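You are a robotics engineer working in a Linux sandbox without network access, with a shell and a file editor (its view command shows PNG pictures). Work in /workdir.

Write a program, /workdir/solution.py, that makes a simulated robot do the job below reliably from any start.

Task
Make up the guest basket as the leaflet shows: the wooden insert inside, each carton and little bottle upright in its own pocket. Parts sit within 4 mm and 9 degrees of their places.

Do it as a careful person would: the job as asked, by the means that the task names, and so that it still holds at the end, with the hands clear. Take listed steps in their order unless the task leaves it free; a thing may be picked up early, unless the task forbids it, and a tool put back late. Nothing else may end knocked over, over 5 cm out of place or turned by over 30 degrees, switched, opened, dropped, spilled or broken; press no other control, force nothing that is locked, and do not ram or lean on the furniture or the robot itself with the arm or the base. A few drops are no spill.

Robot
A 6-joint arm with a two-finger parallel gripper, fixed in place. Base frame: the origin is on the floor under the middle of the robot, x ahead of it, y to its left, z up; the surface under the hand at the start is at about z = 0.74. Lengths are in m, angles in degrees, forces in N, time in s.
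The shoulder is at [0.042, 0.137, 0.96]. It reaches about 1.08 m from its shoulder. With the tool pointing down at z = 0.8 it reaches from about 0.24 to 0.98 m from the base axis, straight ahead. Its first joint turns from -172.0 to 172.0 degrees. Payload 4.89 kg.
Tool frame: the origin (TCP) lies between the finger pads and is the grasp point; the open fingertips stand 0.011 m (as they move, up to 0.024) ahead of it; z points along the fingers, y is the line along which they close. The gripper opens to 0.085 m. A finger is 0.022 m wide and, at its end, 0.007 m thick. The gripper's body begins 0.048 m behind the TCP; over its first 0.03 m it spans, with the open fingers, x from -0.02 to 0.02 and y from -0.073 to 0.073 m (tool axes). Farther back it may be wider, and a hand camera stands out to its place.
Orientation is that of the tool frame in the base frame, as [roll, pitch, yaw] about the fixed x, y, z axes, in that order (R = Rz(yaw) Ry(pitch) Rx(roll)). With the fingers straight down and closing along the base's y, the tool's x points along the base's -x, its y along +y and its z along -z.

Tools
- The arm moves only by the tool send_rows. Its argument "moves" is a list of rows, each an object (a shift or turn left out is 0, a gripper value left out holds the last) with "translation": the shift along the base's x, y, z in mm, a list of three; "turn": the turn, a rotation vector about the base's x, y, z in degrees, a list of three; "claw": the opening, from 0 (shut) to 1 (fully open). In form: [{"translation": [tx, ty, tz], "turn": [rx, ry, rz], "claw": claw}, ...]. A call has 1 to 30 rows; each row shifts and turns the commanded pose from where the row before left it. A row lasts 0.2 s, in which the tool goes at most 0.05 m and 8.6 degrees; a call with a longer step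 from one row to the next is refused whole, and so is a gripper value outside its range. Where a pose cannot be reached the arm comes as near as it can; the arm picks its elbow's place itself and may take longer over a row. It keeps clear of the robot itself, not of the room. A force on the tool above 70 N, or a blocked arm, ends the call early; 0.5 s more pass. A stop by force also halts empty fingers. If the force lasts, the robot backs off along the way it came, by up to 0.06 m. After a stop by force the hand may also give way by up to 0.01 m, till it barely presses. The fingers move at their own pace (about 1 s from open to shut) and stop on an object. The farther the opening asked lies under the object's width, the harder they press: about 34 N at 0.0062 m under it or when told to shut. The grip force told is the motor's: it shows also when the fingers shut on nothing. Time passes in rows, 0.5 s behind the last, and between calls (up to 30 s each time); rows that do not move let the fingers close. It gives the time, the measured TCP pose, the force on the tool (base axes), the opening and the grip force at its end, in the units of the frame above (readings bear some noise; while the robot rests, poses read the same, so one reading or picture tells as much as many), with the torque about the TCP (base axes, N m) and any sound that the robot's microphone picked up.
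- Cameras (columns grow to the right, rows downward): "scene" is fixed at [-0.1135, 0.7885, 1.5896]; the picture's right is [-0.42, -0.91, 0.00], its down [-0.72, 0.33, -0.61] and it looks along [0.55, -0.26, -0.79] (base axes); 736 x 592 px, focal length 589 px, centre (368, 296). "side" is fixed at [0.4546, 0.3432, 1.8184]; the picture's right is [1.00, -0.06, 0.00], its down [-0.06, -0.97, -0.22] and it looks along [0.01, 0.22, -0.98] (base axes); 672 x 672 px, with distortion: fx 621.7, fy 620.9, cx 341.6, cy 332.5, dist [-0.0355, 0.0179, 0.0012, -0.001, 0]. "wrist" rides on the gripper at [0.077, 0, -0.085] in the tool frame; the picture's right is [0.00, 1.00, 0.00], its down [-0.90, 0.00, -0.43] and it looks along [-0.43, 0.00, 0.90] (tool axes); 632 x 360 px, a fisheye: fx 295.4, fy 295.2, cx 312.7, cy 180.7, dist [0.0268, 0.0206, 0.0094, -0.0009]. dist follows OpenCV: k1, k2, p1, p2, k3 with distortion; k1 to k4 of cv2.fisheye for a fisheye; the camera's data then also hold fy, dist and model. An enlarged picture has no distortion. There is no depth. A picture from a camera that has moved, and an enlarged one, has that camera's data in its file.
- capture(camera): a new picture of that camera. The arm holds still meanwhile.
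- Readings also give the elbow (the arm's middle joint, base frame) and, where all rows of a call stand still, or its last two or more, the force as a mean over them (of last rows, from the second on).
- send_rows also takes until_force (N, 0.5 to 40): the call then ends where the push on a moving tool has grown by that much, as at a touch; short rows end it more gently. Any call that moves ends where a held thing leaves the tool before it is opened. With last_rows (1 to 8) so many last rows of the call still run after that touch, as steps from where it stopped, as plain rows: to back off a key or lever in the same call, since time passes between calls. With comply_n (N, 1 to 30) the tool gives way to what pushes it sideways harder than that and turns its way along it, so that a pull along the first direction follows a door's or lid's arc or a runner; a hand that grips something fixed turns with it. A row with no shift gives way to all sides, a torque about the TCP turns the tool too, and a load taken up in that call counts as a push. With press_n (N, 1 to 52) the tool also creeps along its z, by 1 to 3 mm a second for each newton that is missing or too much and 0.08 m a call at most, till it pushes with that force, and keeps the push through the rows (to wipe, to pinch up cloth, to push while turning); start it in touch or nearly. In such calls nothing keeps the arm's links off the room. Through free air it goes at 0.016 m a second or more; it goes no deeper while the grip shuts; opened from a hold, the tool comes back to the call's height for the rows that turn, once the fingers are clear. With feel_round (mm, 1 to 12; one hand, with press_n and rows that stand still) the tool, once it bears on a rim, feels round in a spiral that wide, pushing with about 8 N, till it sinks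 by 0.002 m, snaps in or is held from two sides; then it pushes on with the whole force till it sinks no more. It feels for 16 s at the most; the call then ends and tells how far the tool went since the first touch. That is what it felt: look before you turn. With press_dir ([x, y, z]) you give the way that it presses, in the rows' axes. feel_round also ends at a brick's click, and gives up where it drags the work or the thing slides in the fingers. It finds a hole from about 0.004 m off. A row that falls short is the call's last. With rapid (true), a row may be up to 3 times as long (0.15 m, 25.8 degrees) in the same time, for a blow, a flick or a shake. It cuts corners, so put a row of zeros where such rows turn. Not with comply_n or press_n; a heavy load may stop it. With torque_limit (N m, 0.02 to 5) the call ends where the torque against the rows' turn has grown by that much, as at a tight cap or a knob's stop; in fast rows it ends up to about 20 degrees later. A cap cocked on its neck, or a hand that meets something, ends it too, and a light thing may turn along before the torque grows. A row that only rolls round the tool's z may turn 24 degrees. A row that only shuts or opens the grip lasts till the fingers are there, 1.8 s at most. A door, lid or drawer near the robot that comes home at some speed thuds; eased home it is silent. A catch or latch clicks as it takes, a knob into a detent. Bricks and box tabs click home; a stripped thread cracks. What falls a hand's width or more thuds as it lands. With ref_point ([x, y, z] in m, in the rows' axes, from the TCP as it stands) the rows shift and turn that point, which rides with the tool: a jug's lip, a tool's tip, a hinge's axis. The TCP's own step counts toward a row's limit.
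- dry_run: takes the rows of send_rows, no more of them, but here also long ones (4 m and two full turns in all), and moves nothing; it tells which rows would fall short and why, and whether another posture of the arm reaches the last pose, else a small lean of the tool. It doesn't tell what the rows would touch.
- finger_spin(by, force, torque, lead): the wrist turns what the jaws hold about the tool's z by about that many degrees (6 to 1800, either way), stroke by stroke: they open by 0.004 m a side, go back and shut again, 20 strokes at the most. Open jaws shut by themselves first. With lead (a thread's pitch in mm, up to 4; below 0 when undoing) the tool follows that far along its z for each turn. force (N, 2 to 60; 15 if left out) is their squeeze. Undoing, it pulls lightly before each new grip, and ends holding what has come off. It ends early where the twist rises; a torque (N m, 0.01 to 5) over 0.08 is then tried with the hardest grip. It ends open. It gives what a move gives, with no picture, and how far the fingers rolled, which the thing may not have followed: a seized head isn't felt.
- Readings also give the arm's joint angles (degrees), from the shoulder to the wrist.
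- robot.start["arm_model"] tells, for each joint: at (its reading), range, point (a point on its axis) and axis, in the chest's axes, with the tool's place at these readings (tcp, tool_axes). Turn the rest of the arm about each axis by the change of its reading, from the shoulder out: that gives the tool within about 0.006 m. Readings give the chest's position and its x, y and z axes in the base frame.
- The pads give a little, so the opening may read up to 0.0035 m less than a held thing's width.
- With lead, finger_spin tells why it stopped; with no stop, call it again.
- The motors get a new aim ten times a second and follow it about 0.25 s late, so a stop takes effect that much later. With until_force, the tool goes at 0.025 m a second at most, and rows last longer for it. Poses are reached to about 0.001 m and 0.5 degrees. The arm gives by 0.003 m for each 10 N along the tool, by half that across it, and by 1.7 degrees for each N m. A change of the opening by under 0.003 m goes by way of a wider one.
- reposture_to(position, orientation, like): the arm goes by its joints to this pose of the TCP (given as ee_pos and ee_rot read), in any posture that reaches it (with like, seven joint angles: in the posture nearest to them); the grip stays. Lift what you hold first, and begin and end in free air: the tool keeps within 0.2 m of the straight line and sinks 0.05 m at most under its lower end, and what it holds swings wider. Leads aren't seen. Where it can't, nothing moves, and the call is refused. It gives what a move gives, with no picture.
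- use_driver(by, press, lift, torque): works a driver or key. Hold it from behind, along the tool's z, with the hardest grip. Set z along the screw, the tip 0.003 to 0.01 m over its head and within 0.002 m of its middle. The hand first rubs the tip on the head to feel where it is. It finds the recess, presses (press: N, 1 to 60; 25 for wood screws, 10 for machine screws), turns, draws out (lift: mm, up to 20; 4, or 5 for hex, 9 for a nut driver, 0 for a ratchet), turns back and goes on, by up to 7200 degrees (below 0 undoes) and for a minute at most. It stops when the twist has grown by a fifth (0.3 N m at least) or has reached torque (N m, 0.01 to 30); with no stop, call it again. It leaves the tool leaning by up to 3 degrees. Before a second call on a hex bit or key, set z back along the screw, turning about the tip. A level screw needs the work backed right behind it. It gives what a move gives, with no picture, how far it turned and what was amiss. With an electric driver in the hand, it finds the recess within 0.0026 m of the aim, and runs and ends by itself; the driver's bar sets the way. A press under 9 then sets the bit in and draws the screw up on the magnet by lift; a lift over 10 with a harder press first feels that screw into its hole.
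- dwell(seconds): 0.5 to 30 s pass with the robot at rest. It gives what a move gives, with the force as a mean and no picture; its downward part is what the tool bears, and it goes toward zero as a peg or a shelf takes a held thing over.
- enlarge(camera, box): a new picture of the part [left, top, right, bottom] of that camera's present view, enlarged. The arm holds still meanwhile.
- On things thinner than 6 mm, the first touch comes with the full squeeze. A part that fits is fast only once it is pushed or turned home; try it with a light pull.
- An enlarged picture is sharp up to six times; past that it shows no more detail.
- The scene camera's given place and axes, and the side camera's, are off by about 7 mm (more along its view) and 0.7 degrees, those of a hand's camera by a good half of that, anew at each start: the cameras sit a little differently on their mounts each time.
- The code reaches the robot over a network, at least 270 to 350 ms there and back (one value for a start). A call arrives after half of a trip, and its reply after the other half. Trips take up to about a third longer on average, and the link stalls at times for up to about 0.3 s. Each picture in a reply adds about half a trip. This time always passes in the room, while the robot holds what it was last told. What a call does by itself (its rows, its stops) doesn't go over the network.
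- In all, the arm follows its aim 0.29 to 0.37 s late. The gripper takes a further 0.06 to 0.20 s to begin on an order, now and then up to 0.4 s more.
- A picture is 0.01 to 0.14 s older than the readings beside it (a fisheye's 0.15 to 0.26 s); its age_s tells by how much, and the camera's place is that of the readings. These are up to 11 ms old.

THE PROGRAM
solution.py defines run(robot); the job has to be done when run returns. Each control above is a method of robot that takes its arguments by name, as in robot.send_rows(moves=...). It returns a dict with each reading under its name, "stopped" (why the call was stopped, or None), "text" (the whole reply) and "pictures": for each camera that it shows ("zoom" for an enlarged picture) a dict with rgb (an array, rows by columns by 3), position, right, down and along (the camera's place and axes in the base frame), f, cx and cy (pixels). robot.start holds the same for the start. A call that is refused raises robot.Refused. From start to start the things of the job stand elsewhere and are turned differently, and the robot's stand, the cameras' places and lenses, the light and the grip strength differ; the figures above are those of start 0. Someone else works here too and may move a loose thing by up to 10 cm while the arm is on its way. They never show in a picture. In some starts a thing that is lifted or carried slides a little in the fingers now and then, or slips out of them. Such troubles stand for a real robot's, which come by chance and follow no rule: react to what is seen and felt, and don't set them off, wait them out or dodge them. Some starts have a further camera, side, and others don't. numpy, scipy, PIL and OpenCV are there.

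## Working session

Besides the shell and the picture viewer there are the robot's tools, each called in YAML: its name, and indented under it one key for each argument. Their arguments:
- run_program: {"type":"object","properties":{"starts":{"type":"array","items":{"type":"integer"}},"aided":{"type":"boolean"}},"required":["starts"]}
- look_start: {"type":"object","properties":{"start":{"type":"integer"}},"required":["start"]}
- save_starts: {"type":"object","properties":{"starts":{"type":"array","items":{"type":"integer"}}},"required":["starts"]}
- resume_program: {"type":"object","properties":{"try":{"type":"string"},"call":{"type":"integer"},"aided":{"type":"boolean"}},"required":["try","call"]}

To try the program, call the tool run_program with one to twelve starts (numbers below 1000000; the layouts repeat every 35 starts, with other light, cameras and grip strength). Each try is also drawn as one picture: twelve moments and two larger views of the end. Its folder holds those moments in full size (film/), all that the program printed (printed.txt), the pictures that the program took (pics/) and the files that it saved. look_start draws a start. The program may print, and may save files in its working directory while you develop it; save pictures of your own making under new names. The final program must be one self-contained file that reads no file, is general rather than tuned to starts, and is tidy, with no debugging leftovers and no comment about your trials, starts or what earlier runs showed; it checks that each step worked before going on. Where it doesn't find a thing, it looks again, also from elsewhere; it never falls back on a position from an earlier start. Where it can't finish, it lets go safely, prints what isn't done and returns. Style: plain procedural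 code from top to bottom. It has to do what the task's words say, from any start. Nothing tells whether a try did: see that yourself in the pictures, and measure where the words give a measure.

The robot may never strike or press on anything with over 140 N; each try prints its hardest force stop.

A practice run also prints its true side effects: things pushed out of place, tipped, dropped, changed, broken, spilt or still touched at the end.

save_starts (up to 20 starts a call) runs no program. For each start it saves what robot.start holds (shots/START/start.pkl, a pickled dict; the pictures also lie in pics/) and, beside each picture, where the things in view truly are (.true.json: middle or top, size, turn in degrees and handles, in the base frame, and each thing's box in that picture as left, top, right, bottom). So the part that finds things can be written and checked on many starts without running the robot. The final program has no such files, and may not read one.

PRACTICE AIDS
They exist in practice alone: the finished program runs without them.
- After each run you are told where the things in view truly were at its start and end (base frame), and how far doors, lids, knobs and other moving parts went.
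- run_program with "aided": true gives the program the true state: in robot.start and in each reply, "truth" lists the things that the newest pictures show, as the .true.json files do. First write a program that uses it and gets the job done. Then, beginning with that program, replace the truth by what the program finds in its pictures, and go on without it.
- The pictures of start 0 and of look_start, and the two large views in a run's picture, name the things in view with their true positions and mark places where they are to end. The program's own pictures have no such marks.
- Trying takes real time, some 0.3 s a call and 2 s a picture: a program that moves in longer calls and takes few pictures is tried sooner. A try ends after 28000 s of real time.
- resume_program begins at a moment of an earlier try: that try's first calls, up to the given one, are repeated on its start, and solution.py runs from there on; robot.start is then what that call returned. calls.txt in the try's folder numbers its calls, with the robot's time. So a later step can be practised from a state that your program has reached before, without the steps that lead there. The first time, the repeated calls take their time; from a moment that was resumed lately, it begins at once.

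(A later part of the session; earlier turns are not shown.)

```bash
cd /workdir && cat src/c_camera.py src/c2_looks.py src/c3_fit.py
```

```text
# ---------------------------------------------------------------- the cameras

MOUNT = frame((77, 0, -84.5), (0, -25.5, 0)) @ frame(turn=(0, 0, 90))  # the hand's camera, as built
MOUNT_DOUBTS = {"wrist": np.diag([4, 4, 4, 0.4, 0.4, 0.4]), "scene": np.diag([10, 10, 15, 0.8, 0.8, 0.8])}


def given_pose(picture):
    pose = frame(np.array(picture["position"]) * 1000)
    pose[:3, :3] = Rotation.from_matrix(np.stack([picture[axis] for axis in ("right", "down", "along")], 1)).as_matrix()
    return pose


def enlarged(source, box):
    reply = state["robot"].enlarge(camera=source, box=[int(value) for value in box])
    return make_view(source, reply["pictures"]["zoom"])


def wrist_view():
    rows, columns = state["robot"].start["pictures"]["wrist"]["rgb"].shape[:2]
    return enlarged("wrist", [(columns - rows) / 2, 0, (columns + rows) / 2, rows])


def scene_view(points=None):
    """The scene camera's picture: all of it, or enlarged round these points."""
    whole = state["robot"].start["pictures"]["scene"]
    rows, columns = whole["rgb"].shape[:2]
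    if points is None:
        return enlarged("scene", [0, 0, columns, rows])
    lens = {"f": whole["f"], "centre": np.array([whole["cx"], whole["cy"]])}
    pixels = pixels_of(lens, moved(inverse(state["mounts"]["scene"]), points))
    half = min(max(62, np.ptp(pixels, axis=0).max() / 2 + 15), rows / 2)
    centre = np.clip((pixels.min(axis=0) + pixels.max(axis=0)) / 2, half, (columns - half, rows - half))
    return enlarged("scene", [*(centre - half), *(centre + half)])


def make_view(source, picture):
    view = {"source": source, "tool": state["tool"], "held": state["held"], "f": picture["f"],
            "centre": np.array([picture["cx"], picture["cy"]]) - 0.5, "tones": tones(source, picture["rgb"]),
            "soft": cv2.GaussianBlur(picture["rgb"].astype(np.float32), (0, 0), 0.7)}
    view["clear"] = clear_of_robot(view, picture["rgb"].shape[:2])
    return view


def camera(view):
    mount = state["mounts"][view["source"]]
    return view["tool"] @ mount if view["source"] == "wrist" else mount


def pixels_of(view, local):
    return local[..., :2] / np.maximum(local[..., 2:], 5.0) * view["f"] + view["centre"]


def project(view, points):
    return pixels_of(view, moved(inverse(camera(view)), points))


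def clear_of_robot(view, shape):
    """The part of a picture that the robot doesn't cover."""
    mask = np.ones(shape, np.uint8)
    parts = [moved(view["tool"], skin(solid, 8)[0]) for solid in hand_solids(state["opening"], fingertip(state["opening"]))]
    if view["source"] == "wrist":
        parts = parts[:11]
    elif joints(view["tool"]) is not None:
        ring = 65 * circle(16) @ camera(view)[:3, :3].T
        parts += [centre + ring for centre in arm_points(view["tool"])]
    for points in parts:
        local = moved(inverse(camera(view)), points)
        if (local[:, 2] > 20).any():
            cv2.fillConvexPoly(mask, cv2.convexHull(np.round(pixels_of(view, local[local[:, 2] > 20])).astype(np.int32)), 0)
    mask[[0, -1]] = mask[:, [0, -1]] = 0
    return cv2.erode(mask, np.ones((7, 7), np.uint8))


def lookup(image, pixels):
    rows, columns = image.shape[:2]
    spots = np.round(pixels).astype(int)
    return image[np.clip(spots[..., 1], 0, rows - 1), np.clip(spots[..., 0], 0, columns - 1)]


def in_sight(view, points, skip=()):
    """Which points lie in the picture with nothing known in front of them."""
    seen = lookup(view["clear"], project(view, points)) > 0
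    things = dict(world, **({view["held"]: view["tool"] @ state["grip"]} if view["held"] else {}))
    ways, along = unit(camera(view)[:3, 3] - points), np.arange(2, 260, 5.0)
    for name, pose in things.items():
        passing = np.linalg.norm(np.cross(middle(name, pose) - points, ways), axis=1) < extent(name)
        tested = np.flatnonzero(seen & passing)
        if name in skip or not len(tested):
            continue
        rays = points[tested, None] + ways[tested, None] * along[:, None]
        room = depth_outside(name, pose, rays.reshape(-1, 3)).reshape(len(tested), -1)
        seen[tested] = (room > np.minimum(along / 12 - 0.5, 1.5)).all(axis=1)
    return seen


def aimed(point, azimuth, elevation, range_=0.0, roll=0.0):
    """The tool's pose that has the hand's camera look at a point, from the given direction and range."""
    eye = frame(point, (0, 0, azimuth)) @ frame(turn=(0, elevation - 90, 0)) @ frame((0, 0, range_))
    return eye @ DOWN @ frame(turn=(0, 0, 90 + roll)) @ inverse(MOUNT)


def look(points, range_, earlier=()):
    """The earlier views and one more, from a clear place unlike theirs that shows most of these points."""
    centre, now = points.mean(axis=0), joints(state["tool"])
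    trial = {"source": "wrist", "tool": state["tool"], "held": state["held"], "f": 110.0, "centre": np.array([75.0, 75.0])}
    trial["clear"] = clear_of_robot(trial, (150, 150))
    options = []
    for turn, elevation, farther in product(range(-150, 151, 30), (82, 68, 54), (0, 1)):
        tool = aimed(centre, heading(centre - AXIS) + turn, elevation, range_ + 90 * farther)
        if not reachable(tool) or underside(tool) < TABLE + 25 or gap(*moving_points(tool)) < 15:
            continue
        alike = sum(max(0, 1 - size(turn_between(tool, view["tool"])) / 70) for view in earlier)
        hidden = 1 - in_sight(dict(trial, tool=tool), points).mean()
        effort = np.abs(joints(tool) - now).max() / 400 + abs(joints(tool)[5]) / 900
        options.append((2 * hidden + alike + effort + abs(elevation - 68) / 200 + farther / 2, len(options), tool))
    for _, _, tool in sorted(options)[:8]:
        if travel(tool):
            return [*earlier, wrist_view()]
    return list(earlier)


# ---------------------------------------------------------------- what things look like

# Each colour as logarithms against the table's white: its range of brightness, its palest and its
# deepest tint (red over green, green over blue), and how far a tint may stray from those.
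COLOURS = {
    "white": (-1.0, 0.5, 0.0, 0.0, 0.04, 0.09, 0.05), "cream": (-0.7, 0.2, 0.035, 0.13, 0.06, 0.22, 0.035),
    "dark": (-4.0, -1.15, 0.0, -0.02, 0.24, 0.31, 0.09), "black": (-4.0, -0.8, 0.0, -0.02, 0.07, 0.1, 0.07),
    "blue": (-1.8, -0.2, -0.2, -0.25, -0.4, -0.5, 0.12), "teal": (-2.0, -0.3, -0.35, 0.0, -0.9, 0.03, 0.12),
    "red": (-1.9, -0.3, 0.55, 0.12, 0.9, 0.28, 0.1), "green": (-2.4, -0.5, -0.09, 0.35, -0.16, 1.2, 0.12),
    "pink": (-2.1, -0.2, 0.3, -0.08, 0.6, -0.09, 0.1), "orange": (-2.2, -0.3, 0.3, 0.5, 0.44, 1.4, 0.06),
    "wood": (-1.4, -0.3, 0.15, 0.17, 0.21, 0.33, 0.05), "cane": (-1.6, -0.2, 0.17, 0.42, 0.28, 1.0, 0.07),
    "handle": (-1.2, -0.1, 0.12, 0.32, 0.18, 0.52, 0.05), "print": (-4.0, -0.55, 0.0, 0.0, 0.2, 0.3, 0.2)}
DOTS = {"green": (-26.35, -13.4, -64.65, -32.9), "pink": (-9.3, -28.0, -22.95, -68.9),
        "orange": (9.3, -28.0, 22.95, -68.9), "white": (26.35, -13.4, 64.65, -32.9)}
DRAWINGS = [(-150, 193, 30), (-50, 193, 30), (50, 193, 30), (149, 193, 30), (-27, 58, 36), (125, 65, 52)]


def tones(source, rgb):
    """Each pixel's brightness and tint against the table's white."""
    logs = np.log(cv2.GaussianBlur(rgb.astype(np.float32), (0, 0), 0.8) + 6)
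    found = np.dstack([logs.mean(axis=2), logs[..., 0] - logs[..., 1], logs[..., 1] - logs[..., 2]])
    dimmest = logs.min(axis=2)
    low, high = np.percentile(dimmest, (88, 97))
    white = np.median(found[(dimmest >= low) & (dimmest <= high)], axis=0)
    state["casts"][source].append(white[1:])
    return found - np.float32([white[0], *np.median(state["casts"][source], axis=0)])


def likeness(view, colour):
    """How well each pixel goes with a colour, from 0 to 1."""
    if colour not in view:
        low, high, *tints, stray = COLOURS[colour]
        light, tint = view["tones"][..., 0], view["tones"][..., 1:] - np.float32(tints[:2])
        deeper = np.float32(tints[2:]) - np.float32(tints[:2])
        tint -= np.clip(tint @ deeper / (deeper @ deeper), 0, 1)[..., None] * deeper
        off = (tint ** 2).sum(axis=2) / stray ** 2 + (light - np.clip(light, low, high)) ** 2 / 0.3 ** 2
        view[colour] = (1 / (1 + off ** 2)).astype(np.float16)
    return view[colour]


@lru_cache(None)
def painted(name):
    """A thing as boxes and rods, each with its colour; the one that tells it apart comes first."""
    if name in BOTTLES:
        parts = [(rod(12.0, (0.7, 40.3)), BOTTLES[name]), (rod(11.5, (40.3, 54.3)), "black")]
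        return parts[::-1] if BOTTLES[name] == "white" else parts
    if name in CARTONS:
        colour, width, depth, height = CARTONS[name]
        section = (-width / 2, width / 2), (-depth / 2, depth / 2)
        return [(block(*section, (height - BAND, height)), colour), (block(*section, (0, height - BAND)), "dark")]
    if name == "insert":
        return [(rod(79, (0, INSERT_TOP)), "wood")]
    if name == "basket":
        return [(handle, "handle") for handle in solids(name)[1:]]
    return [(solids(name)[0], "white")]


def edge(points, face, beyond, outward, along):
    """Rows for points on an edge, which shows where its face is seen and the face beyond it is not."""
    return np.stack(np.broadcast_arrays(points, face, beyond, outward, along), axis=-2).reshape(-1, 5, 3)


def crease(points, face, beyond):
    face, beyond = np.broadcast_arrays(face, beyond)
    return edge(points, face, beyond, unit(face + beyond), unit(np.cross(face, beyond)))


def stripe(points, face, outward):
    return edge(points, face, -np.asarray(face), outward, np.cross(face, outward))


def flanks(centres, first, second, radius, facets):
    """The edges of a round bar, as those of one with many facets."""
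    def normal(angles):
        return first[:, None] * np.cos(angles)[:, None] + second[:, None] * np.sin(angles)[:, None]

    angles, half = np.arange(facets) * 2 * np.pi / facets, np.pi / facets
    points = centres[:, None] + radius * normal(angles)
    return np.vstack([crease(points, normal(angles + s), normal(angles - s)) for s in (-half, half)])


def spaced(half, spacing):
    count = max(2, round(2 * half / spacing))
    return ((np.arange(count) + 0.5) / count * 2 - 1)[:, None] * half


def edges_of(solid, spacing, facets):
    kind, pose, half = solid
    x, y, z = axes = np.eye(3)
    rows = []
    if kind == "box":
        for i, j, k in permutations(range(3)):
            for face, beyond in product((axes[i], -axes[i]), (axes[j], -axes[j])):
                rows.append(crease((face + beyond) * half + spaced(half[k], spacing) * axes[k], face, beyond))
    else:
        ring = circle(max(10, round(2 * np.pi * half[0] / spacing)))
        for end in (z, -z):
            rows += [crease(ring * half[0] + end * half, *pair) for pair in ((end, ring), (ring, end))]
        rows.append(flanks(spaced(half[2], spacing) * z, x[None], y[None], half[0], facets))
    rows = np.vstack(rows) @ pose[:3, :3].T
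    rows[:, 0] += pose[:3, 3]
    return rows


@lru_cache(None)
def edges(name, fine):
    """All of a thing's edges, as (colour on their inner side, rows)."""
    spacing = (2.5 if fine else 7) * max(1, extent(name) / 60) ** 0.6
    facets, up, found = 32 if fine else 8, np.array([0, 0, 1.0]), []
    for solid, colour in painted(name):
        rows = edges_of(solid, spacing, facets)
        for other, _ in painted(name):
            if other is not solid:
                rows = rows[distance(other, rows[:, 0] + rows[:, 1] - rows[:, 2]) > 0]
                joined = distance(other, rows[:, 0] - rows[:, 1] + rows[:, 2]) < 0
                rows[joined, 0] -= rows[joined, 1] * np.maximum(distance(other, rows[joined, 0]), 0)[:, None]
                rows[joined] = stripe(rows[joined, 0], rows[joined, 1], rows[joined, 2])
        found.append((colour, rows))
    ring = circle(16 if fine else 4)
    if name == "insert":
        for colour, (x, y, outer_x, outer_y) in DOTS.items():
            found.append((colour, np.vstack([stripe(ring * 5.5 + (x, y, INSERT_TOP), up, ring),
                                             stripe(ring * 4.5 + (outer_x, outer_y, INSERT_TOP), up, ring)])))
    if name == "basket":
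        ring = circle(120 if fine else 32)
        rows = flanks(ring * 104.5 + 58 * up, ring, up[None], 5.5, facets // 2 + 4)
        found = [("handle", np.vstack([rows for _, rows in found])),
                 ("cane", rows[np.hypot(rows[:, 0, 0], rows[:, 0, 1]) > 106])]
    if name == "leaflet":
        board, ring = frame(turn=(LEAFLET_SLOPE, 0, 0))[:3, :3], circle(8)
        rows = [stripe(ring * radius + (x, y, 1), up, ring) for x, y, radius in DRAWINGS]
        found = found if fine else [("print", np.vstack(rows) @ board.T)] + found
    return found


# ---------------------------------------------------------------- fitting a thing's edges to pictures

def dots(a, b):
    return np.einsum("...i,...i->...", a, b)


def grazing(rows):
    """The sine of the angle under which a flat face is too thin and too glossy to show its colour."""
    return 0.2 * (dots(rows[:, 1], rows[:, 2]) < 0.1)


def sampled(image, pixels):
    return cv2.remap(image, pixels.astype(np.float32), None, cv2.INTER_LINEAR, borderMode=cv2.BORDER_REPLICATE)


def edges_seen(name, pose, view, reach):
    """For each point of a thing's edges that should show, the likeliest edges in the picture near it."""
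    groups = edges(name, True)
    rows = np.vstack([rows for _, rows in groups]) @ pose[:3, :3].T
    group = np.concatenate([np.full(len(rows), index) for index, (_, rows) in enumerate(groups)])
    rows[:, 0] += pose[:3, 3]
    sight = unit(camera(view)[:3, 3] - rows[:, 0])
    used = (dots(sight, rows[:, 1]) > grazing(rows) / 2) & (dots(sight, rows[:, 2]) <= grazing(rows) / 2)
    used &= (np.abs(dots(sight, rows[:, 3])) < 0.97) & (np.abs(dots(sight, rows[:, 4])) < 0.96)
    outline = used.sum()
    used[used] = in_sight(view, rows[used, 0], skip=(name,))
    if used.sum() < 4:
        return None
    points, outward, along, group = rows[used, 0], rows[used, 3], rows[used, 4], group[used]
    pixels = project(view, points)
    along = unit(project(view, points + 0.1 * along) - pixels)
    across = along[:, ::-1] * (1, -1)
    across *= np.sign(dots(across, project(view, points + 0.1 * outward) - pixels))[:, None]
    local = moved(inverse(camera(view)), points)
    scale = view["f"] / local[:, 2]

    steps = np.arange(-1, 2 * int(min(34, reach * np.median(scale) + 5)) + 2)
    steps = steps - steps.mean()
    lines = pixels[:, None] + across[:, None] * steps[:, None]
    profile = sum(sampled(view["soft"], lines + along[:, None] * side) for side in (-1.5, 0, 1.5)) / 3
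    slope = np.linalg.norm(profile[:, 2:] - profile[:, :-2], axis=2)
    before, here, after = slope[:, :-2], slope[:, 1:-1], slope[:, 2:]
    offsets = steps[2:-2] + np.clip((after - before) / (2 * (2 * here - before - after) + 1e-6), -0.5, 0.5)
    contrast = here / (np.linalg.norm(profile[:, 2:-2], axis=2) + 30)
    inside, outside = np.zeros((2, *here.shape))
    for index, (colour, _) in enumerate(groups):
        mine = group == index
        inside[mine] = lookup(likeness(view, colour), lines[mine, 2:-2] - 2.5 * across[mine, None])
        outside[mine] = lookup(likeness(view, colour), lines[mine, 2:-2] + 2.5 * across[mine, None])
    weights = (here > before) & (here >= after) & (lookup(view["clear"], lines[:, 2:-2]) > 0)
    weights = weights * contrast ** 2 / (contrast ** 2 + 0.07 ** 2) * (0.12 + 0.88 * inside) * (1 - 0.65 * outside)
    best = np.argsort(-weights, axis=1)[:, :4]
    rate = np.c_[across, -dots(across, local[:, :2]) / local[:, 2]] * scale[:, None]
    return {"points": points, "local": local, "rate": rate, "world rate": rate @ camera(view)[:3, :3].T,
            "scale": scale, "share": [len(points) / outline], "offsets": np.take_along_axis(offsets, best, 1),
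            "weights": np.take_along_axis(weights, best, 1)}


def fit(name, pose, views, pivot, spread, reach, calibrating=False):
    """Move a thing till its edges lie on those in the pictures. Gives the pose and the edges found there.

    The spread tells how far it may be off, along and about the pivot's axes. When calibrating, the
    one camera that took the pictures moves on its mount as well, within the doubt that is left about its place.
    """
    doubt, total = np.diag([*spread, *np.zeros(6)]), np.zeros(12)
    source = views[0]["source"]
    if calibrating:
        doubt[6:, 6:] = state["doubts"][source]
    normal = np.eye(12)
    for blur in (reach, reach / 2, reach / 4, 0.3, 0):
        seen = [found for found in (edges_seen(name, pose, view, 2 * blur) for view in views) if found]
        seen = {key: np.concatenate([found[key] for found in seen]) for key in seen[0]} if seen else None
        if not seen or not blur:
            break
        rate, arm = seen["world rate"] @ pivot[:3, :3], moved(inverse(pivot), seen["points"])
        slopes = np.c_[rate, np.radians(np.cross(arm, rate)),
                       -seen["rate"], -np.radians(np.cross(seen["local"], seen["rate"]))] @ doubt
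        step = np.zeros(12)
        for width in np.geomspace(blur, blur / 2, 6):
            sigma = np.hypot(width * seen["scale"], 0.7)[:, None]
            odds = seen["weights"] * np.exp(-((seen["offsets"] - (slopes @ step)[:, None]) / sigma) ** 2 / 2)
            odds /= (odds.sum(axis=1, keepdims=True) + 0.06) * 3 * sigma ** 2
            normal = (slopes * odds.sum(axis=1)[:, None]).T @ slopes + np.eye(12)
            step = np.linalg.solve(normal, slopes.T @ (odds * seen["offsets"]).sum(axis=1) - total)
        total += step
        step = doubt @ step
        pose = pivot @ frame(step[:3], step[3:6]) @ inverse(pivot) @ pose
        state["mounts"][source] = state["mounts"][source] @ frame(step[6:9], step[9:])
    if calibrating:
        state["doubts"][source] = doubt[6:, 6:] @ np.linalg.cholesky(np.linalg.inv(normal)[6:, 6:])
    return pose, seen


def support(seen):
    """The share of a thing's edges that the pictures bear out."""
    if seen is None:
        return 0.0
    near = np.abs(seen["offsets"]) < 1 + 0.5 * seen["scale"][:, None]
    return float(np.minimum((seen["weights"] * near).max(axis=1) / 0.3, 1).mean())
```

```bash
cd /workdir && cat src/c4_find.py src/d_plan.py
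```

```text
# ---------------------------------------------------------------- finding things

LEVEL, LOOSE, GRIPPED = np.array([1, 1, 0, 0, 0, 1]), np.ones(6), np.array([1, 0.1, 1, 0.1, 1.5, 0.1])
PLAUSIBLE, CONVINCING = 0.5, 0.66  # ratings
SHOWN = 0.35  # the share of a thing's outline that a picture must show to tell anything about it


def scores(name, poses, views):
    """How well the colours in the pictures go with each of many poses; for one alone, hidden parts are left out."""
    inset, total = 3.0 * max(1, extent(name) / 100), 0
    for colour, rows in edges(name, False):
        points, face, beyond, outward, _ = rows.astype(np.float32).transpose(1, 0, 2)
        gain, count = np.zeros((2, len(poses)))
        for view in views:
            local = (inverse(camera(view)) @ poses).astype(np.float32)
            eyes = -np.einsum("nij,ni->nj", local[:, :3, :3], local[:, :3, 3])
            least = np.linalg.norm(eyes, axis=1)[:, None] * grazing(rows)
            owner, row = np.nonzero((eyes @ face.T - dots(points, face) > least) &
                                    (eyes @ beyond.T - dots(points, beyond) <= least))
            places = (local[:, :3, :3] @ points.T + local[:, :3, 3:])[owner, :, row]
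            across = (local[:, :3, :3] @ outward.T)[owner, :, row]
            across -= places * (dots(across, places) / dots(places, places))[:, None]
            inner, outer = (pixels_of(view, places + side * unit(across)) for side in (-inset, inset))
            shown = lookup(view["clear"], inner) * (places[:, 2] > 20)
            if len(poses) == 1:
                shown = shown * in_sight(view, moved(camera(view), places), skip=(name,))
            step = lookup(view["tones"], inner) - lookup(view["tones"], outer)
            match = lookup(likeness(view, colour), inner) * (1 - 0.4 * lookup(likeness(view, colour), outer))
            gain += np.bincount(owner, shown * match * (1 - 0.02 / (dots(step, step) + 0.025)), len(poses))
            count += np.bincount(owner, shown, len(poses))
        total += np.sqrt((gain + 1) / (count + 4))
    return (total / len(edges(name, False))) ** 2


def best_first(name, poses, views):
    marks = [scores(name, poses[first:first + 1000], views) for first in range(0, len(poses), 1000)]
    return poses[np.argsort(-np.concatenate(marks))]


def frames(shifts, turns):
    poses = np.tile(np.eye(4), (len(turns), 1, 1))
    poses[:, :3, :3] = Rotation.from_rotvec(turns, degrees=True).as_matrix()
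    poses[:, :3, 3] = shifts
    return poses


def climb(name, poses, views, spread, pivot=None):
    """Improve each pose by trying others near it. Gives them best first."""
    random = np.random.default_rng(0)
    pivots = np.array([frame(middle(name, pose)) if pivot is None else pivot for pose in poses])
    for scale in np.geomspace(1, 0.25, 7):
        steps = random.normal(size=(10 * np.count_nonzero(spread), 6)) * spread * scale
        steps[0] = 0
        tried = pivots[:, None] @ frames(steps[:, :3], steps[:, 3:]) @ (np.linalg.inv(pivots) @ poses)[:, None]
        marks = scores(name, tried.reshape(-1, 4, 4), views).reshape(len(poses), -1)
        poses = tried[np.arange(len(poses)), marks.argmax(axis=1)]
    return poses[np.argsort(-marks.max(axis=1))]


def landmarks(name):
    """The patches by which a thing is spotted: colour, middle and radius."""
    if name == "basket":
        return [("cane", np.array([0, 0, 25.0]), 100.0)]
    if name == "leaflet":
        x, y, radius = DRAWINGS[-1]
        return [("print", moved(frame(turn=(LEAFLET_SLOPE, 0, 0)), (x, y, 0)), radius)]
    return [(colour, centre[:3, 3], np.sort(half)[1:].mean()) for (_, centre, half), colour in painted(name)
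            if colour not in ("white", "dark")]


def spots(view, colour, radius):
    """The directions in which a picture shows patches of this colour and size."""
    eye = camera(view)
    radius *= view["f"] * max(0.5, -eye[2, 2]) / max(80, eye[2, 3] - TABLE - 30)
    shrink = max(1, radius / 5)
    image = likeness(view, colour).astype(np.float32) * view["clear"]
    image = cv2.resize(image, None, fx=1 / shrink, fy=1 / shrink, interpolation=cv2.INTER_AREA)
    near, far = (cv2.GaussianBlur(image, (0, 0), part * radius / shrink) for part in (0.5, 1.5))
    blobs = near - 0.8 * far
    rows, columns = np.nonzero((blobs >= cv2.dilate(blobs, np.ones((5, 5)))) & (blobs > 0.08))
    best = np.argsort(-blobs[rows, columns])[:16]
    pixels = (np.c_[columns, rows][best] + 0.5) * shrink - 0.5
    return np.c_[(pixels - view["centre"]) / view["f"], np.ones(len(best))] @ eye[:3, :3].T


def at_heights(view, ray, heights):
    eye = camera(view)[:3, 3]
    return eye + ray * ((heights - eye[2]) / min(ray[2], -1e-3))[:, None]


def mismatch(name, a, b):
    """How far two poses of a thing are apart, its symmetries aside: (mm, degrees)."""
    turn = lean(a, b) if name in BOTTLES else min(size(turn_between(a @ spin, b)) for spin in symmetries(name))
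    return size(middle(name, a) - middle(name, b)), turn


def distinct(name, poses, count, within):
    chosen, turn = [], np.degrees(1.5 * within / min(extent(name), 60))
    for pose in poses[:40 * count]:
        if len(chosen) < count and not any(np.less(mismatch(name, pose, other), (within, turn)).all() for other in chosen):
            chosen.append(pose)
    return np.array(chosen)


def possible(name, poses):
    """Those of many poses that have a thing within reach, over the table and not inside another."""
    _, centre, half = solids(name)[0]
    middles = (poses @ centre)[:, :3, 3]
    fine = np.hypot(middles[:, 0] - AXIS[0], middles[:, 1]) < 1400
    if name == "insert" and "basket" in world:
        fine &= depth_outside("basket", world["basket"], poses[:, :3, 3]) > -3
    if name in POCKETS:
        fine &= middles[:, 2] - np.abs(poses[:, 2, 2]) * half[2] > TABLE - 5
        for other in set(world) - {name}:
            fine &= depth_outside(other, world[other], middles) > (0 if other == "insert" else half.min() - 3)
    return poses[fine]


def level_guesses(name, views):
    """Poses, standing or lying on the table, that put one of a thing's landmarks on a like patch in a picture."""
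    stances = np.array([frame((0, 0, TABLE), (0, 0, spin)) @ rest for rest in resting(name)
                        for spin in range(0, 1 if name in BOTTLES and rest[2, 2] ** 2 > 0.5 else 360,
                                          10 if extent(name) > 60 else 20)])
    found = [np.zeros((0, 4, 4))]
    if name == "insert" and "basket" in world:
        found.append(home(name) @ frames((0, 0, 0), np.outer(np.arange(0, 360, 10), (0, 0, 1))))
    for view, (colour, centre, radius) in product(views, landmarks(name)):
        marks = stances[:, :3, :3] @ centre + stances[:, :3, 3]
        heights, level = np.unique(np.round(marks[:, 2]), return_inverse=True)
        for ray in spots(view, colour, radius):
            places, poses = at_heights(view, ray, heights), stances.copy()
            poses[:, :2, 3] += (places[level] - marks)[:, :2]
            found.append(poses[in_sight(view, places, skip=(name,))[level]])
    return np.vstack(found)


def loose_guesses(name, views):
    """Poses turned every way, with a landmark at a place where several pictures show its colour."""
    found = [np.zeros((0, 4, 4))]
    turned = frames((0, 0, 0), Rotation.random(150 if name in BOTTLES else 2500, 0).as_rotvec(degrees=True))
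    for colour, centre, radius in landmarks(name):
        heights = TABLE + np.arange(8, 100 + extent(name), 6)
        places = [at_heights(view, ray, heights) for view in views for ray in spots(view, colour, radius)]
        if not places:
            continue
        places, agreed = np.vstack(places), 0
        for view in views:
            patch = moved(camera(view), circle(7) * radius / 2) - camera(view)[:3, 3]
            match = lookup(likeness(view, colour), project(view, places[:, None] + patch)).mean(axis=1)
            agreed += np.where(in_sight(view, places, skip=(name,)), match - 0.3, 0)
        chosen = []
        for place in places[np.argsort(-agreed)[:300]]:
            if len(chosen) < (12 if name in BOTTLES else 5) and all(size(place - other) > radius * 0.7 for other in chosen):
                chosen.append(place)
                found.append(frame(place) @ turned @ frame(-centre))
    return np.vstack(found)


def rated(name, pose, views, freedom, reach, pivot=None):
    """A pose fitted to the pictures, how well they bear it out and how much of the thing they show."""
    pose, seen = fit(name, pose, views, frame(middle(name, pose)) if pivot is None else pivot, freedom * reach, reach)
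    share = max(seen["share"]) if seen else 0.0
    rating = (0.6 * support(seen) + 0.4 * scores(name, pose[None], views)[0]) * min(1, 0.6 + share)
    return {"pose": pose, "rating": rating, "share": share}


def candidates(name, views, guesses, freedom):
    """The few guesses that go best with the pictures, improved and rated."""
    rough, poses = max(5, extent(name) / 8), possible(name, guesses)
    for _ in range(2 if freedom is LOOSE else 1):
        if not len(poses):
            return []
        poses = distinct(name, best_first(name, poses, views), 14, rough)
        poses = climb(name, poses, views, freedom * (rough, rough, rough, 8, 8, 8))
        if freedom is LOOSE and name not in BOTTLES:
            spins = frames((0, 0, 0), np.outer(np.arange(0, 360, 12), (0, 0, 1)))
            poses = best_first(name, (poses[:5, None] @ spins).reshape(-1, 4, 4), views)
        poses = possible(name, poses)
    found = [rated(name, pose, views, freedom, rough * 0.7) for pose in distinct(name, poses, 5, rough)]
    return [option for option in found if len(possible(name, option["pose"][None]))]


def is_level(name, pose):
    """Whether a thing rests flat on the table or, the insert, on the basket's floor."""
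    heights = (TABLE, TABLE + BASKET_FLOOR) if name == "insert" else (TABLE,)
    return any(abs(middle(name, pose)[2] - middle(name, rest)[2] - height) < 1e-3
               for rest, height in product(resting(name), heights))


def is_seated(name, pose):
    return name in POCKETS and "insert" in world and size((pose - home(name))[:3, 3]) < 4 and lean(pose) < 9


def riders(name):
    """The things that are in the basket or on the insert."""
    if name not in ("basket", "insert") or name not in world:
        return []
    radius = 95 if name == "basket" else 70
    return [other for other in set(world) - {"leaflet", "basket", name}
            if size(moved(inverse(world[name]), middle(other, world[other]))[:2]) < radius]


def best_of(options):
    return max(options, key=lambda option: option["rating"], default={"rating": 0})


def favoured(option, by):
    return dict(option, rating=option["rating"] + by)


def tracked(name, pose, views):
    """A thing fitted near a pose, with no more freedom than it has there."""
    if not is_seated(name, pose):
        return rated(name, pose, views, LEVEL if is_level(name, pose) else LOOSE, 4)
    leans, sway = ((0, -5.5, 5.5), 0.4) if is_long(name) else ((0,), 0)
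    starts = [home(name) @ frame((0, 0, 11), (angle, 0, 0)) @ frame((0, 0, -11)) for angle in leans]
    freedom = np.array([0.3, 0.3, 0, sway, sway, 0.3])
    return favoured(best_of(rated(name, start, views, freedom, 3, start) for start in starts), 0.1)  # it stands in shade


def find(name, views, loosely):
    """The likeliest pose of a thing: in its pocket, flat on the table or, loosely, at any angle."""
    options = [tracked(name, home(name), views)] if name in POCKETS and "insert" in world else []
    for guesses, freedom in [(level_guesses, LEVEL)] + [(loose_guesses, LOOSE)] * loosely:
        if best_of(option for option in options if option["share"] > SHOWN)["rating"] < CONVINCING:
            found = candidates(name, views, guesses(name, views), freedom)
            options += [favoured(option, -0.04 * (freedom is LOOSE)) for option in found]
    return best_of(option for option in options if option["share"] > SHOWN)


def observe(name, views, least=CONVINCING):
    """Measure a thing where it is thought to be, or find it elsewhere with at least this rating.

    False if it is missing. A thing whose place the pictures don't show is taken to be there still.
    """
    before = world.get(name)
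    best = first = {"rating": 0, "share": 1} if before is None else tracked(name, before, views)
    if best["share"] < SHOWN:
        note("observe", name, [first], first)
        return True
    if best["rating"] < CONVINCING and not (name == "insert" and name in riders("basket")):
        loosely = before is None or not (is_level(name, before) or is_seated(name, before))
        other = find(name, views, loosely and name not in ("leaflet", "basket"))
        best = other if other["rating"] > max(least, first["rating"] + 0.08) else first
    note("observe", name, [first], best)
    if best["rating"] < min(least, PLAUSIBLE):
        return False
    pose = best["pose"]
    if before is not None:
        pose = min((pose @ spin for spin in symmetries(name)), key=lambda spun: size(turn_between(spun, before)))
        for other in riders(name) if name == "insert" or max(mismatch(name, pose, before)) > 3 else ():
            world[other] = pose @ inverse(before) @ world[other]
    world[name] = pose
    return True


def notice_changes(views, skip=()):
    """Measure anew what the pictures don't show quite in its old place. True if something has moved."""
    changed = False
    for name in [name for name in THINGS if name in world and name not in skip]:
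        before = world[name]
        seen = tracked(name, before, views)
        if seen["share"] > 0.5 and (seen["rating"] < PLAUSIBLE or mismatch(name, before, seen["pose"])[0] > 3):
            observe(name, views)
            changed |= mismatch(name, before, world[name])[0] > 3
    return changed


def observe_grip(views):
    """Find the held thing, which may have slid and pivoted in the fingers. True if the pictures show it."""
    name, pose = state["held"], state["tool"] @ state["grip"]
    pivot = state["tool"] @ frame((0, 0, fingertip(state["opening"]) - 12))
    options = [rated(name, pose, views, GRIPPED, 4, pivot)]
    steps = np.array(list(product(range(-12, 13, 6), [0], range(-6, 19, 6), [0], range(-80, 81, 4), [0])), float)
    tried = pivot @ frames(steps[:, :3], steps[:, 3:]) @ inverse(pivot) @ pose
    tried = climb(name, distinct(name, best_first(name, tried, views), 4, 4), views, np.array([2, 0, 2, 0, 2, 0]), pivot)
    options += [favoured(rated(name, start, views, GRIPPED, 3, pivot), -0.04) for start in distinct(name, tried, 3, 3)]
    if best_of(options)["rating"] < CONVINCING:
        tried = climb(name, np.array([option["pose"] for option in options]), views, np.array([3, 2, 3, 12, 6, 12]), pivot)
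        options += [favoured(rated(name, start, views, LOOSE, 3, pivot), -0.12) for start in tried[:2]]
    best = best_of(options)
    note("grip", name, options, best)
    if best["rating"] >= PLAUSIBLE:
        state["grip"] = inverse(state["tool"]) @ best["pose"]
    return best["rating"] >= PLAUSIBLE


def calibrate(views, names, reach):
    """Correct one camera's place: the hand's by the way things move between views, the other by where they are."""
    source = views[0]["source"]
    riding, state["doubts"][source] = source == "wrist", MOUNT_DOUBTS[source]
    for name in names:
        if name in world and is_level(name, world[name]):
            pivot = frame(middle(name, world[name]))
            pose = fit(name, world[name], views, pivot, LEVEL * (5 if riding else 0.3), reach, True)[0]
            world[name] = pose if riding else world[name]


def calibrate_scene(view):
    """Find the scene camera's place from the things that the hand's camera has found."""
    shifts = []
    for name in {"basket", "insert", *CARTONS} & set(world):
        grid = np.array(list(product(range(-40, 41, 5), range(-40, 41, 5), [0])), float)
        shifts.append(scores(name, frames(grid, 0 * grid) @ world[name], [view]))
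    if shifts:
        state["mounts"]["scene"] = shifted(state["mounts"]["scene"], -grid[np.sum(shifts, axis=0).argmax()])
    for reach in (8, 3):
        calibrate([view], ["insert", "basket", *CARTONS, *BOTTLES], reach)


# ---------------------------------------------------------------- choosing a grasp

PICK_PLAYS, PLACE_PLAYS = (13, 7, 4.5), (8, 3.5)  # how much wider than a thing the fingers may stand
STAND_OFF = 30.0  # the length of the last, slow stretch to a grasp
DEAD_END = 25.0  # the cost of a stop on the table from which a thing can't go straight home
weighed = {}  # how the hand fits at the poses tried since the things were last seen
failures = []  # the tool's poses at which a thing could not be taken or put


@lru_cache(None)
def grasps(name):
    """Ways to hold a thing: (cost, width, the tool's pose in the thing's frame), cheapest first."""
    if name == "insert":
        sides = [(0, 19.0, frame((0, 12, 0), (0, 0, spin))) for spin in range(0, 360, 15)]
        levels, reaches = [(0, 55)], [(0, 9), (0.5, 6)]
    elif name in BOTTLES:
        sides = [(0, 23.6, frame())]
        levels, reaches = [(0, 46), (1, 36), (2, 26)], [(0, 9), (0.3, 5), (1, 1)]
    else:
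        _, width, depth, height = CARTONS[name]
        offsets = (0,) if is_long(name) else (0, -7, 7, -14, 14)
        sides = [(abs(x) / 20, depth, frame((x, 0, 0))) for x in offsets] + [(1, width, frame(turn=(0, 0, 90)))]
        levels = [(0, height - 10), (0.5, height - 22), (2, height / 2)]
        if is_long(name):
            levels = [(0, height - 22), (0.3, height - 36), (0.6, height - 50), (1, height - 10), (2, height / 2)]
        reaches = [(0, 9), (0.3, 6), (0.6, 1.5), (0.8, -1.8)]
    found = []
    for side_cost, width, side in sides:
        for tilt in (0, 15, 30, 45, 60, 75, 90, 135, -15, -30, -45, -90):
            for level_cost, level in levels:
                for reach_cost, reach in reaches:
                    grasp = side @ frame((0, 0, level), (0, -tilt, 0)) @ DOWN @ frame((0, 0, reach - fingertip(width)))
                    found.append((side_cost + level_cost + reach_cost + abs(tilt) / 20 + (tilt < 0), width, grasp))
    return sorted(found, key=lambda way: way[0])


@lru_cache(None)
def pinches(name):
    """Ways to hold a thing by any two opposite sides and from any direction, for when it lies awkwardly."""
    kind, centre, half = solids(name)[0]
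    random, found = np.random.default_rng(0), []
    for axis, turn in ((1, (0, 0, 0)), (0, (0, 0, 90)), (2, (90, 0, 0))):
        face = (half - 4) * (1 - np.eye(3)[axis]) * ((0.7, 0.7, 0) if kind == "rod" and axis == 2 else
                                                    (0, 0, 1) if kind == "rod" else 1)
        for _ in range(2400 // len(symmetries(name)) if half[axis] < 38 else 0):
            contact, aside, reach = random.uniform(-face, face), random.uniform(-6, 6), random.uniform(3, 12)
            grasp = centre @ frame(contact, turn) @ frame(turn=(0, random.uniform(0, 360), 0))
            found.append((size(contact) / 20 + abs(aside) / 6 + 6 / reach, 2 * half[axis],
                          grasp @ frame((aside, 0, reach - fingertip(2 * half[axis])))))
    return sorted(found, key=lambda way: way[0])


@lru_cache(None)
def symmetries(name):
    period = 360 if name in ("insert", "leaflet") else 15 if name in BOTTLES else 180
    return [frame(turn=(0, 0, spin)) for spin in range(0, 360, period)]


def hand_fit(name, pose, tool, width, plays, slack=0.0):
    """How well the hand gets to a thing at this pose, with what opening and which way back; None if it can't.

    Slack lets a move that is under way go on with a little less room than it was planned with.
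    """
    if tool[2, 2] > -0.45 + slack / 10 or not reachable(tool, 3 * slack) or not reachable(raised(tool, 110), 3 * slack):
        return None
    angles, least = joints(tool), 0.7 - slack
    strain = abs(angles[5]) / 150 + max(0, 35 - angles[2]) / 20 + max(0, abs(angles[4] - 90) - 45) / 15
    strain += sum(3 * max(0, 1 - size((tool - other)[:3, 3]) / 20 - size(turn_between(tool, other)) / 30)
                  for other in failures)
    for rank, play in enumerate(plays):
        points, margins = robot_points(tool, width + play, width)
        if (points[:, 2] - margins).min() < TABLE + 1.2 - 3 * slack or gap_to(name, pose, points, margins) < least:
            return None
        room = gap(points, margins, skip=(name,))
        for slanted, back in enumerate((UP, -tool[:3, 2]) if room > least + 0.3 else ()):
            shifts = np.vstack([np.outer((0.25, 0.55, 1), back * STAND_OFF), back * STAND_OFF + np.outer((22, 50), UP)])
            swept = (points[::2] + shifts[:, None]).reshape(-1, 3), np.tile(margins[::2], len(shifts))
            if min(gap_to(name, pose, *swept), gap(*swept, skip=(name,))) > least:
                return {"cost": strain + rank ** 2 + max(0, 9 - room) / 3 + 2 * slanted, "tool": tool, "pose": pose,
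                        "opening": width + play, "back": back * STAND_OFF, "roll": angles[5]}
    return None


def hand_fits(name, pose, way, plays, slack=0.0):
    """The fits of one way of holding a thing at this pose, over the thing's symmetries."""
    _, width, grasp = way
    key = (pose.tobytes(), grasp.tobytes(), plays, slack)
    if key not in weighed:
        fits = [hand_fit(name, pose @ spin, pose @ spin @ grasp, width, plays, slack) for spin in symmetries(name)]
        weighed[key] = [fit for fit in fits if fit]
    return weighed[key]


def plan_move(name, start, goals, ways, limit=np.inf):
    """The best of the ways to take a thing from its start to one of the goals, given as (cost, pose)."""
    best = None
    for way, (goal_cost, goal) in product(ways, goals):
        if way[0] + goal_cost >= limit:
            continue
        places = hand_fits(name, goal, way, PLACE_PLAYS)
        for pick, place in product(places and hand_fits(name, start, way, PICK_PLAYS), places):
            cost = way[0] + goal_cost + pick["cost"] + place["cost"] + abs(pick["roll"] - place["roll"]) / 300
            if cost < limit:
                limit = cost
                best = dict(pick, name=name, width=way[1], grasp=inverse(start) @ pick["tool"], goal=goal, cost=cost)
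    return best


def plan_place(goals):
    """How best to set the held thing down at one of the goals, as it sits in the fingers now."""
    weighed.clear()
    way = (0, state["width"], inverse(state["grip"]))
    fits = [dict(fit, goal=goal, cost=fit["cost"] + cost + 3 * slack + (size(turn_between(state["tool"], fit["tool"])) > 8))
            for (cost, goal), slack in product(goals, (0, 1))
            for fit in hand_fits(state["held"], goal, way, PLACE_PLAYS, slack)]
    return min(fits, key=lambda fit: fit["cost"], default=None)


def home(name):
    if name == "insert":
        return raised(world["basket"], BASKET_FLOOR)
    return world["insert"] @ frame((*POCKETS[name], POCKET_FLOOR))


def home_goals(name):
    """The poses in which a thing may be set down in its place, as far as nothing is in their way."""
    pose = home(name)
    goals = [(0, pose)]
    if name == "insert":
        away = unit(pose[:3, 3] * (1, 1, 0))
        goals = [(2 * (1 - goal[:3, 1] @ away), goal) for goal in (pose, pose @ frame(turn=(0, 0, 180)))]
    if is_long(name):
        # Leant outward within its pocket's play, a long carton leaves room for a finger beside its neighbour.
        outward = np.sign(POCKETS[name][0])
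        goals.append((1.5, pose @ frame((0, 0, 11), (0, 3.5 * outward, 0)) @ frame((0, 0, -10))))
    skip = [name, "insert", "basket"] + (riders(name) if name == "insert" else [])
    return [(cost, goal) for cost, goal in goals
            if all(gap(moved(raised(goal, height), hull(name)), skip=skip) > 1 for height in (0, 40, 80))]


def resting(name):
    """The ways in which a thing can rest on a level surface, with its middle over the origin."""
    if name not in POCKETS:
        return [frame()]
    half = solids(name)[0][2]
    poses = [frame(), frame((0, half[2], half[1]), (90, 0, 0))]
    if name in CARTONS:
        poses.append(frame((-half[2], 0, half[0]), (0, 90, 0)))
    return poses + [frame((0, 0, 2 * half[2]), (180, 0, 0))]


def free_spots(name, here):
    """Places on the table, among those where things stood, that are roomy and in easy reach."""
    outline = cv2.convexHull(np.array(state["ground"], np.float32))
    low, high = outline.min(axis=(0, 1)), outline.max(axis=(0, 1))
    spots = np.array([(x, y, TABLE + 30) for x, y in product(np.arange(low[0], high[0], 30), np.arange(low[1], high[1], 30))
                      if cv2.pointPolygonTest(outline, (float(x), float(y)), False) >= 0
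                      and 420 < np.hypot(x - AXIS[0], y) < 830]).reshape(-1, 3)
    rooms = np.min([depth_outside(other, pose, spots) for other, pose in world.items() if other != name], axis=0)
    rooms -= min(extent(name), 80)
    chosen = []
    for index in np.argsort(np.linalg.norm(spots - here, axis=1) / 4 - np.minimum(rooms, 100)):
        if rooms[index] > 15 and all(size(spots[index] - other) > 80 for other in chosen):
            chosen.append(spots[index])
    return [spot - 30 * UP for spot in chosen[:5]]


def stops(name, spot):
    """The poses in which a thing can rest at a spot, each with the cost of taking it home from there."""
    goals, homes = [], home_goals(name) if {"basket", "insert"} <= {*world, name} else []
    for rest in resting(name)[1:3] if is_long(name) else resting(name):
        for spin in range(0, 1 if name in BOTTLES and rest[2, 2] ** 2 > 0.5 else 360, 30):
            goal = frame(spot, (0, 0, heading(spot - AXIS) + spin)) @ rest
            if gap(moved(goal, hull(name)), skip=(name,)) > 15:
                onward = plan_move(name, goal, homes, grasps(name), 13)
                goals.append((onward["cost"] if onward else DEAD_END, goal))
    return goals


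def plan_detour(name, needed):
    """A move to a free spot: one from which the thing can go home or, if it is needed anyway, any."""
    start = world[name]
    for kind in (grasps, pinches):
        ways = [way for way in kind(name) if hand_fits(name, start, way, PICK_PLAYS)]
        for spot in free_spots(name, middle(name, start)) if ways else []:
            goals = stops(name, spot)
            plan = (needed or any(cost < DEAD_END for cost, _ in goals)) and plan_move(name, start, goals, ways)
            if plan:
                return dict(plan, homeward=False)
    return None


def plan_next(name, due):
    """The next move for a thing: home if that is due and can be done, else to a better place on the table."""
    weighed.clear()
    plan = due and plan_move(name, world[name], home_goals(name), grasps(name))
    return dict(plan, homeward=True) if plan else plan_detour(name, not due or name in riders("basket"))


def plan_clearing(name, due):
    """A move that takes another thing out of this one's way."""
    places = np.array([middle(name, world[name]), middle(name, home(name))])
    near = sorted((depth_outside(other, world[other], places).min(), other) for other in set(POCKETS) & set(world) - {name})
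    for _, other in near[:4]:
        pose = world.pop(other)
        helps = plan_next(name, due)
        world[other] = pose
        weighed.clear()
        plan = helps and plan_detour(other, True)
        if plan:
            return plan
    return None
```

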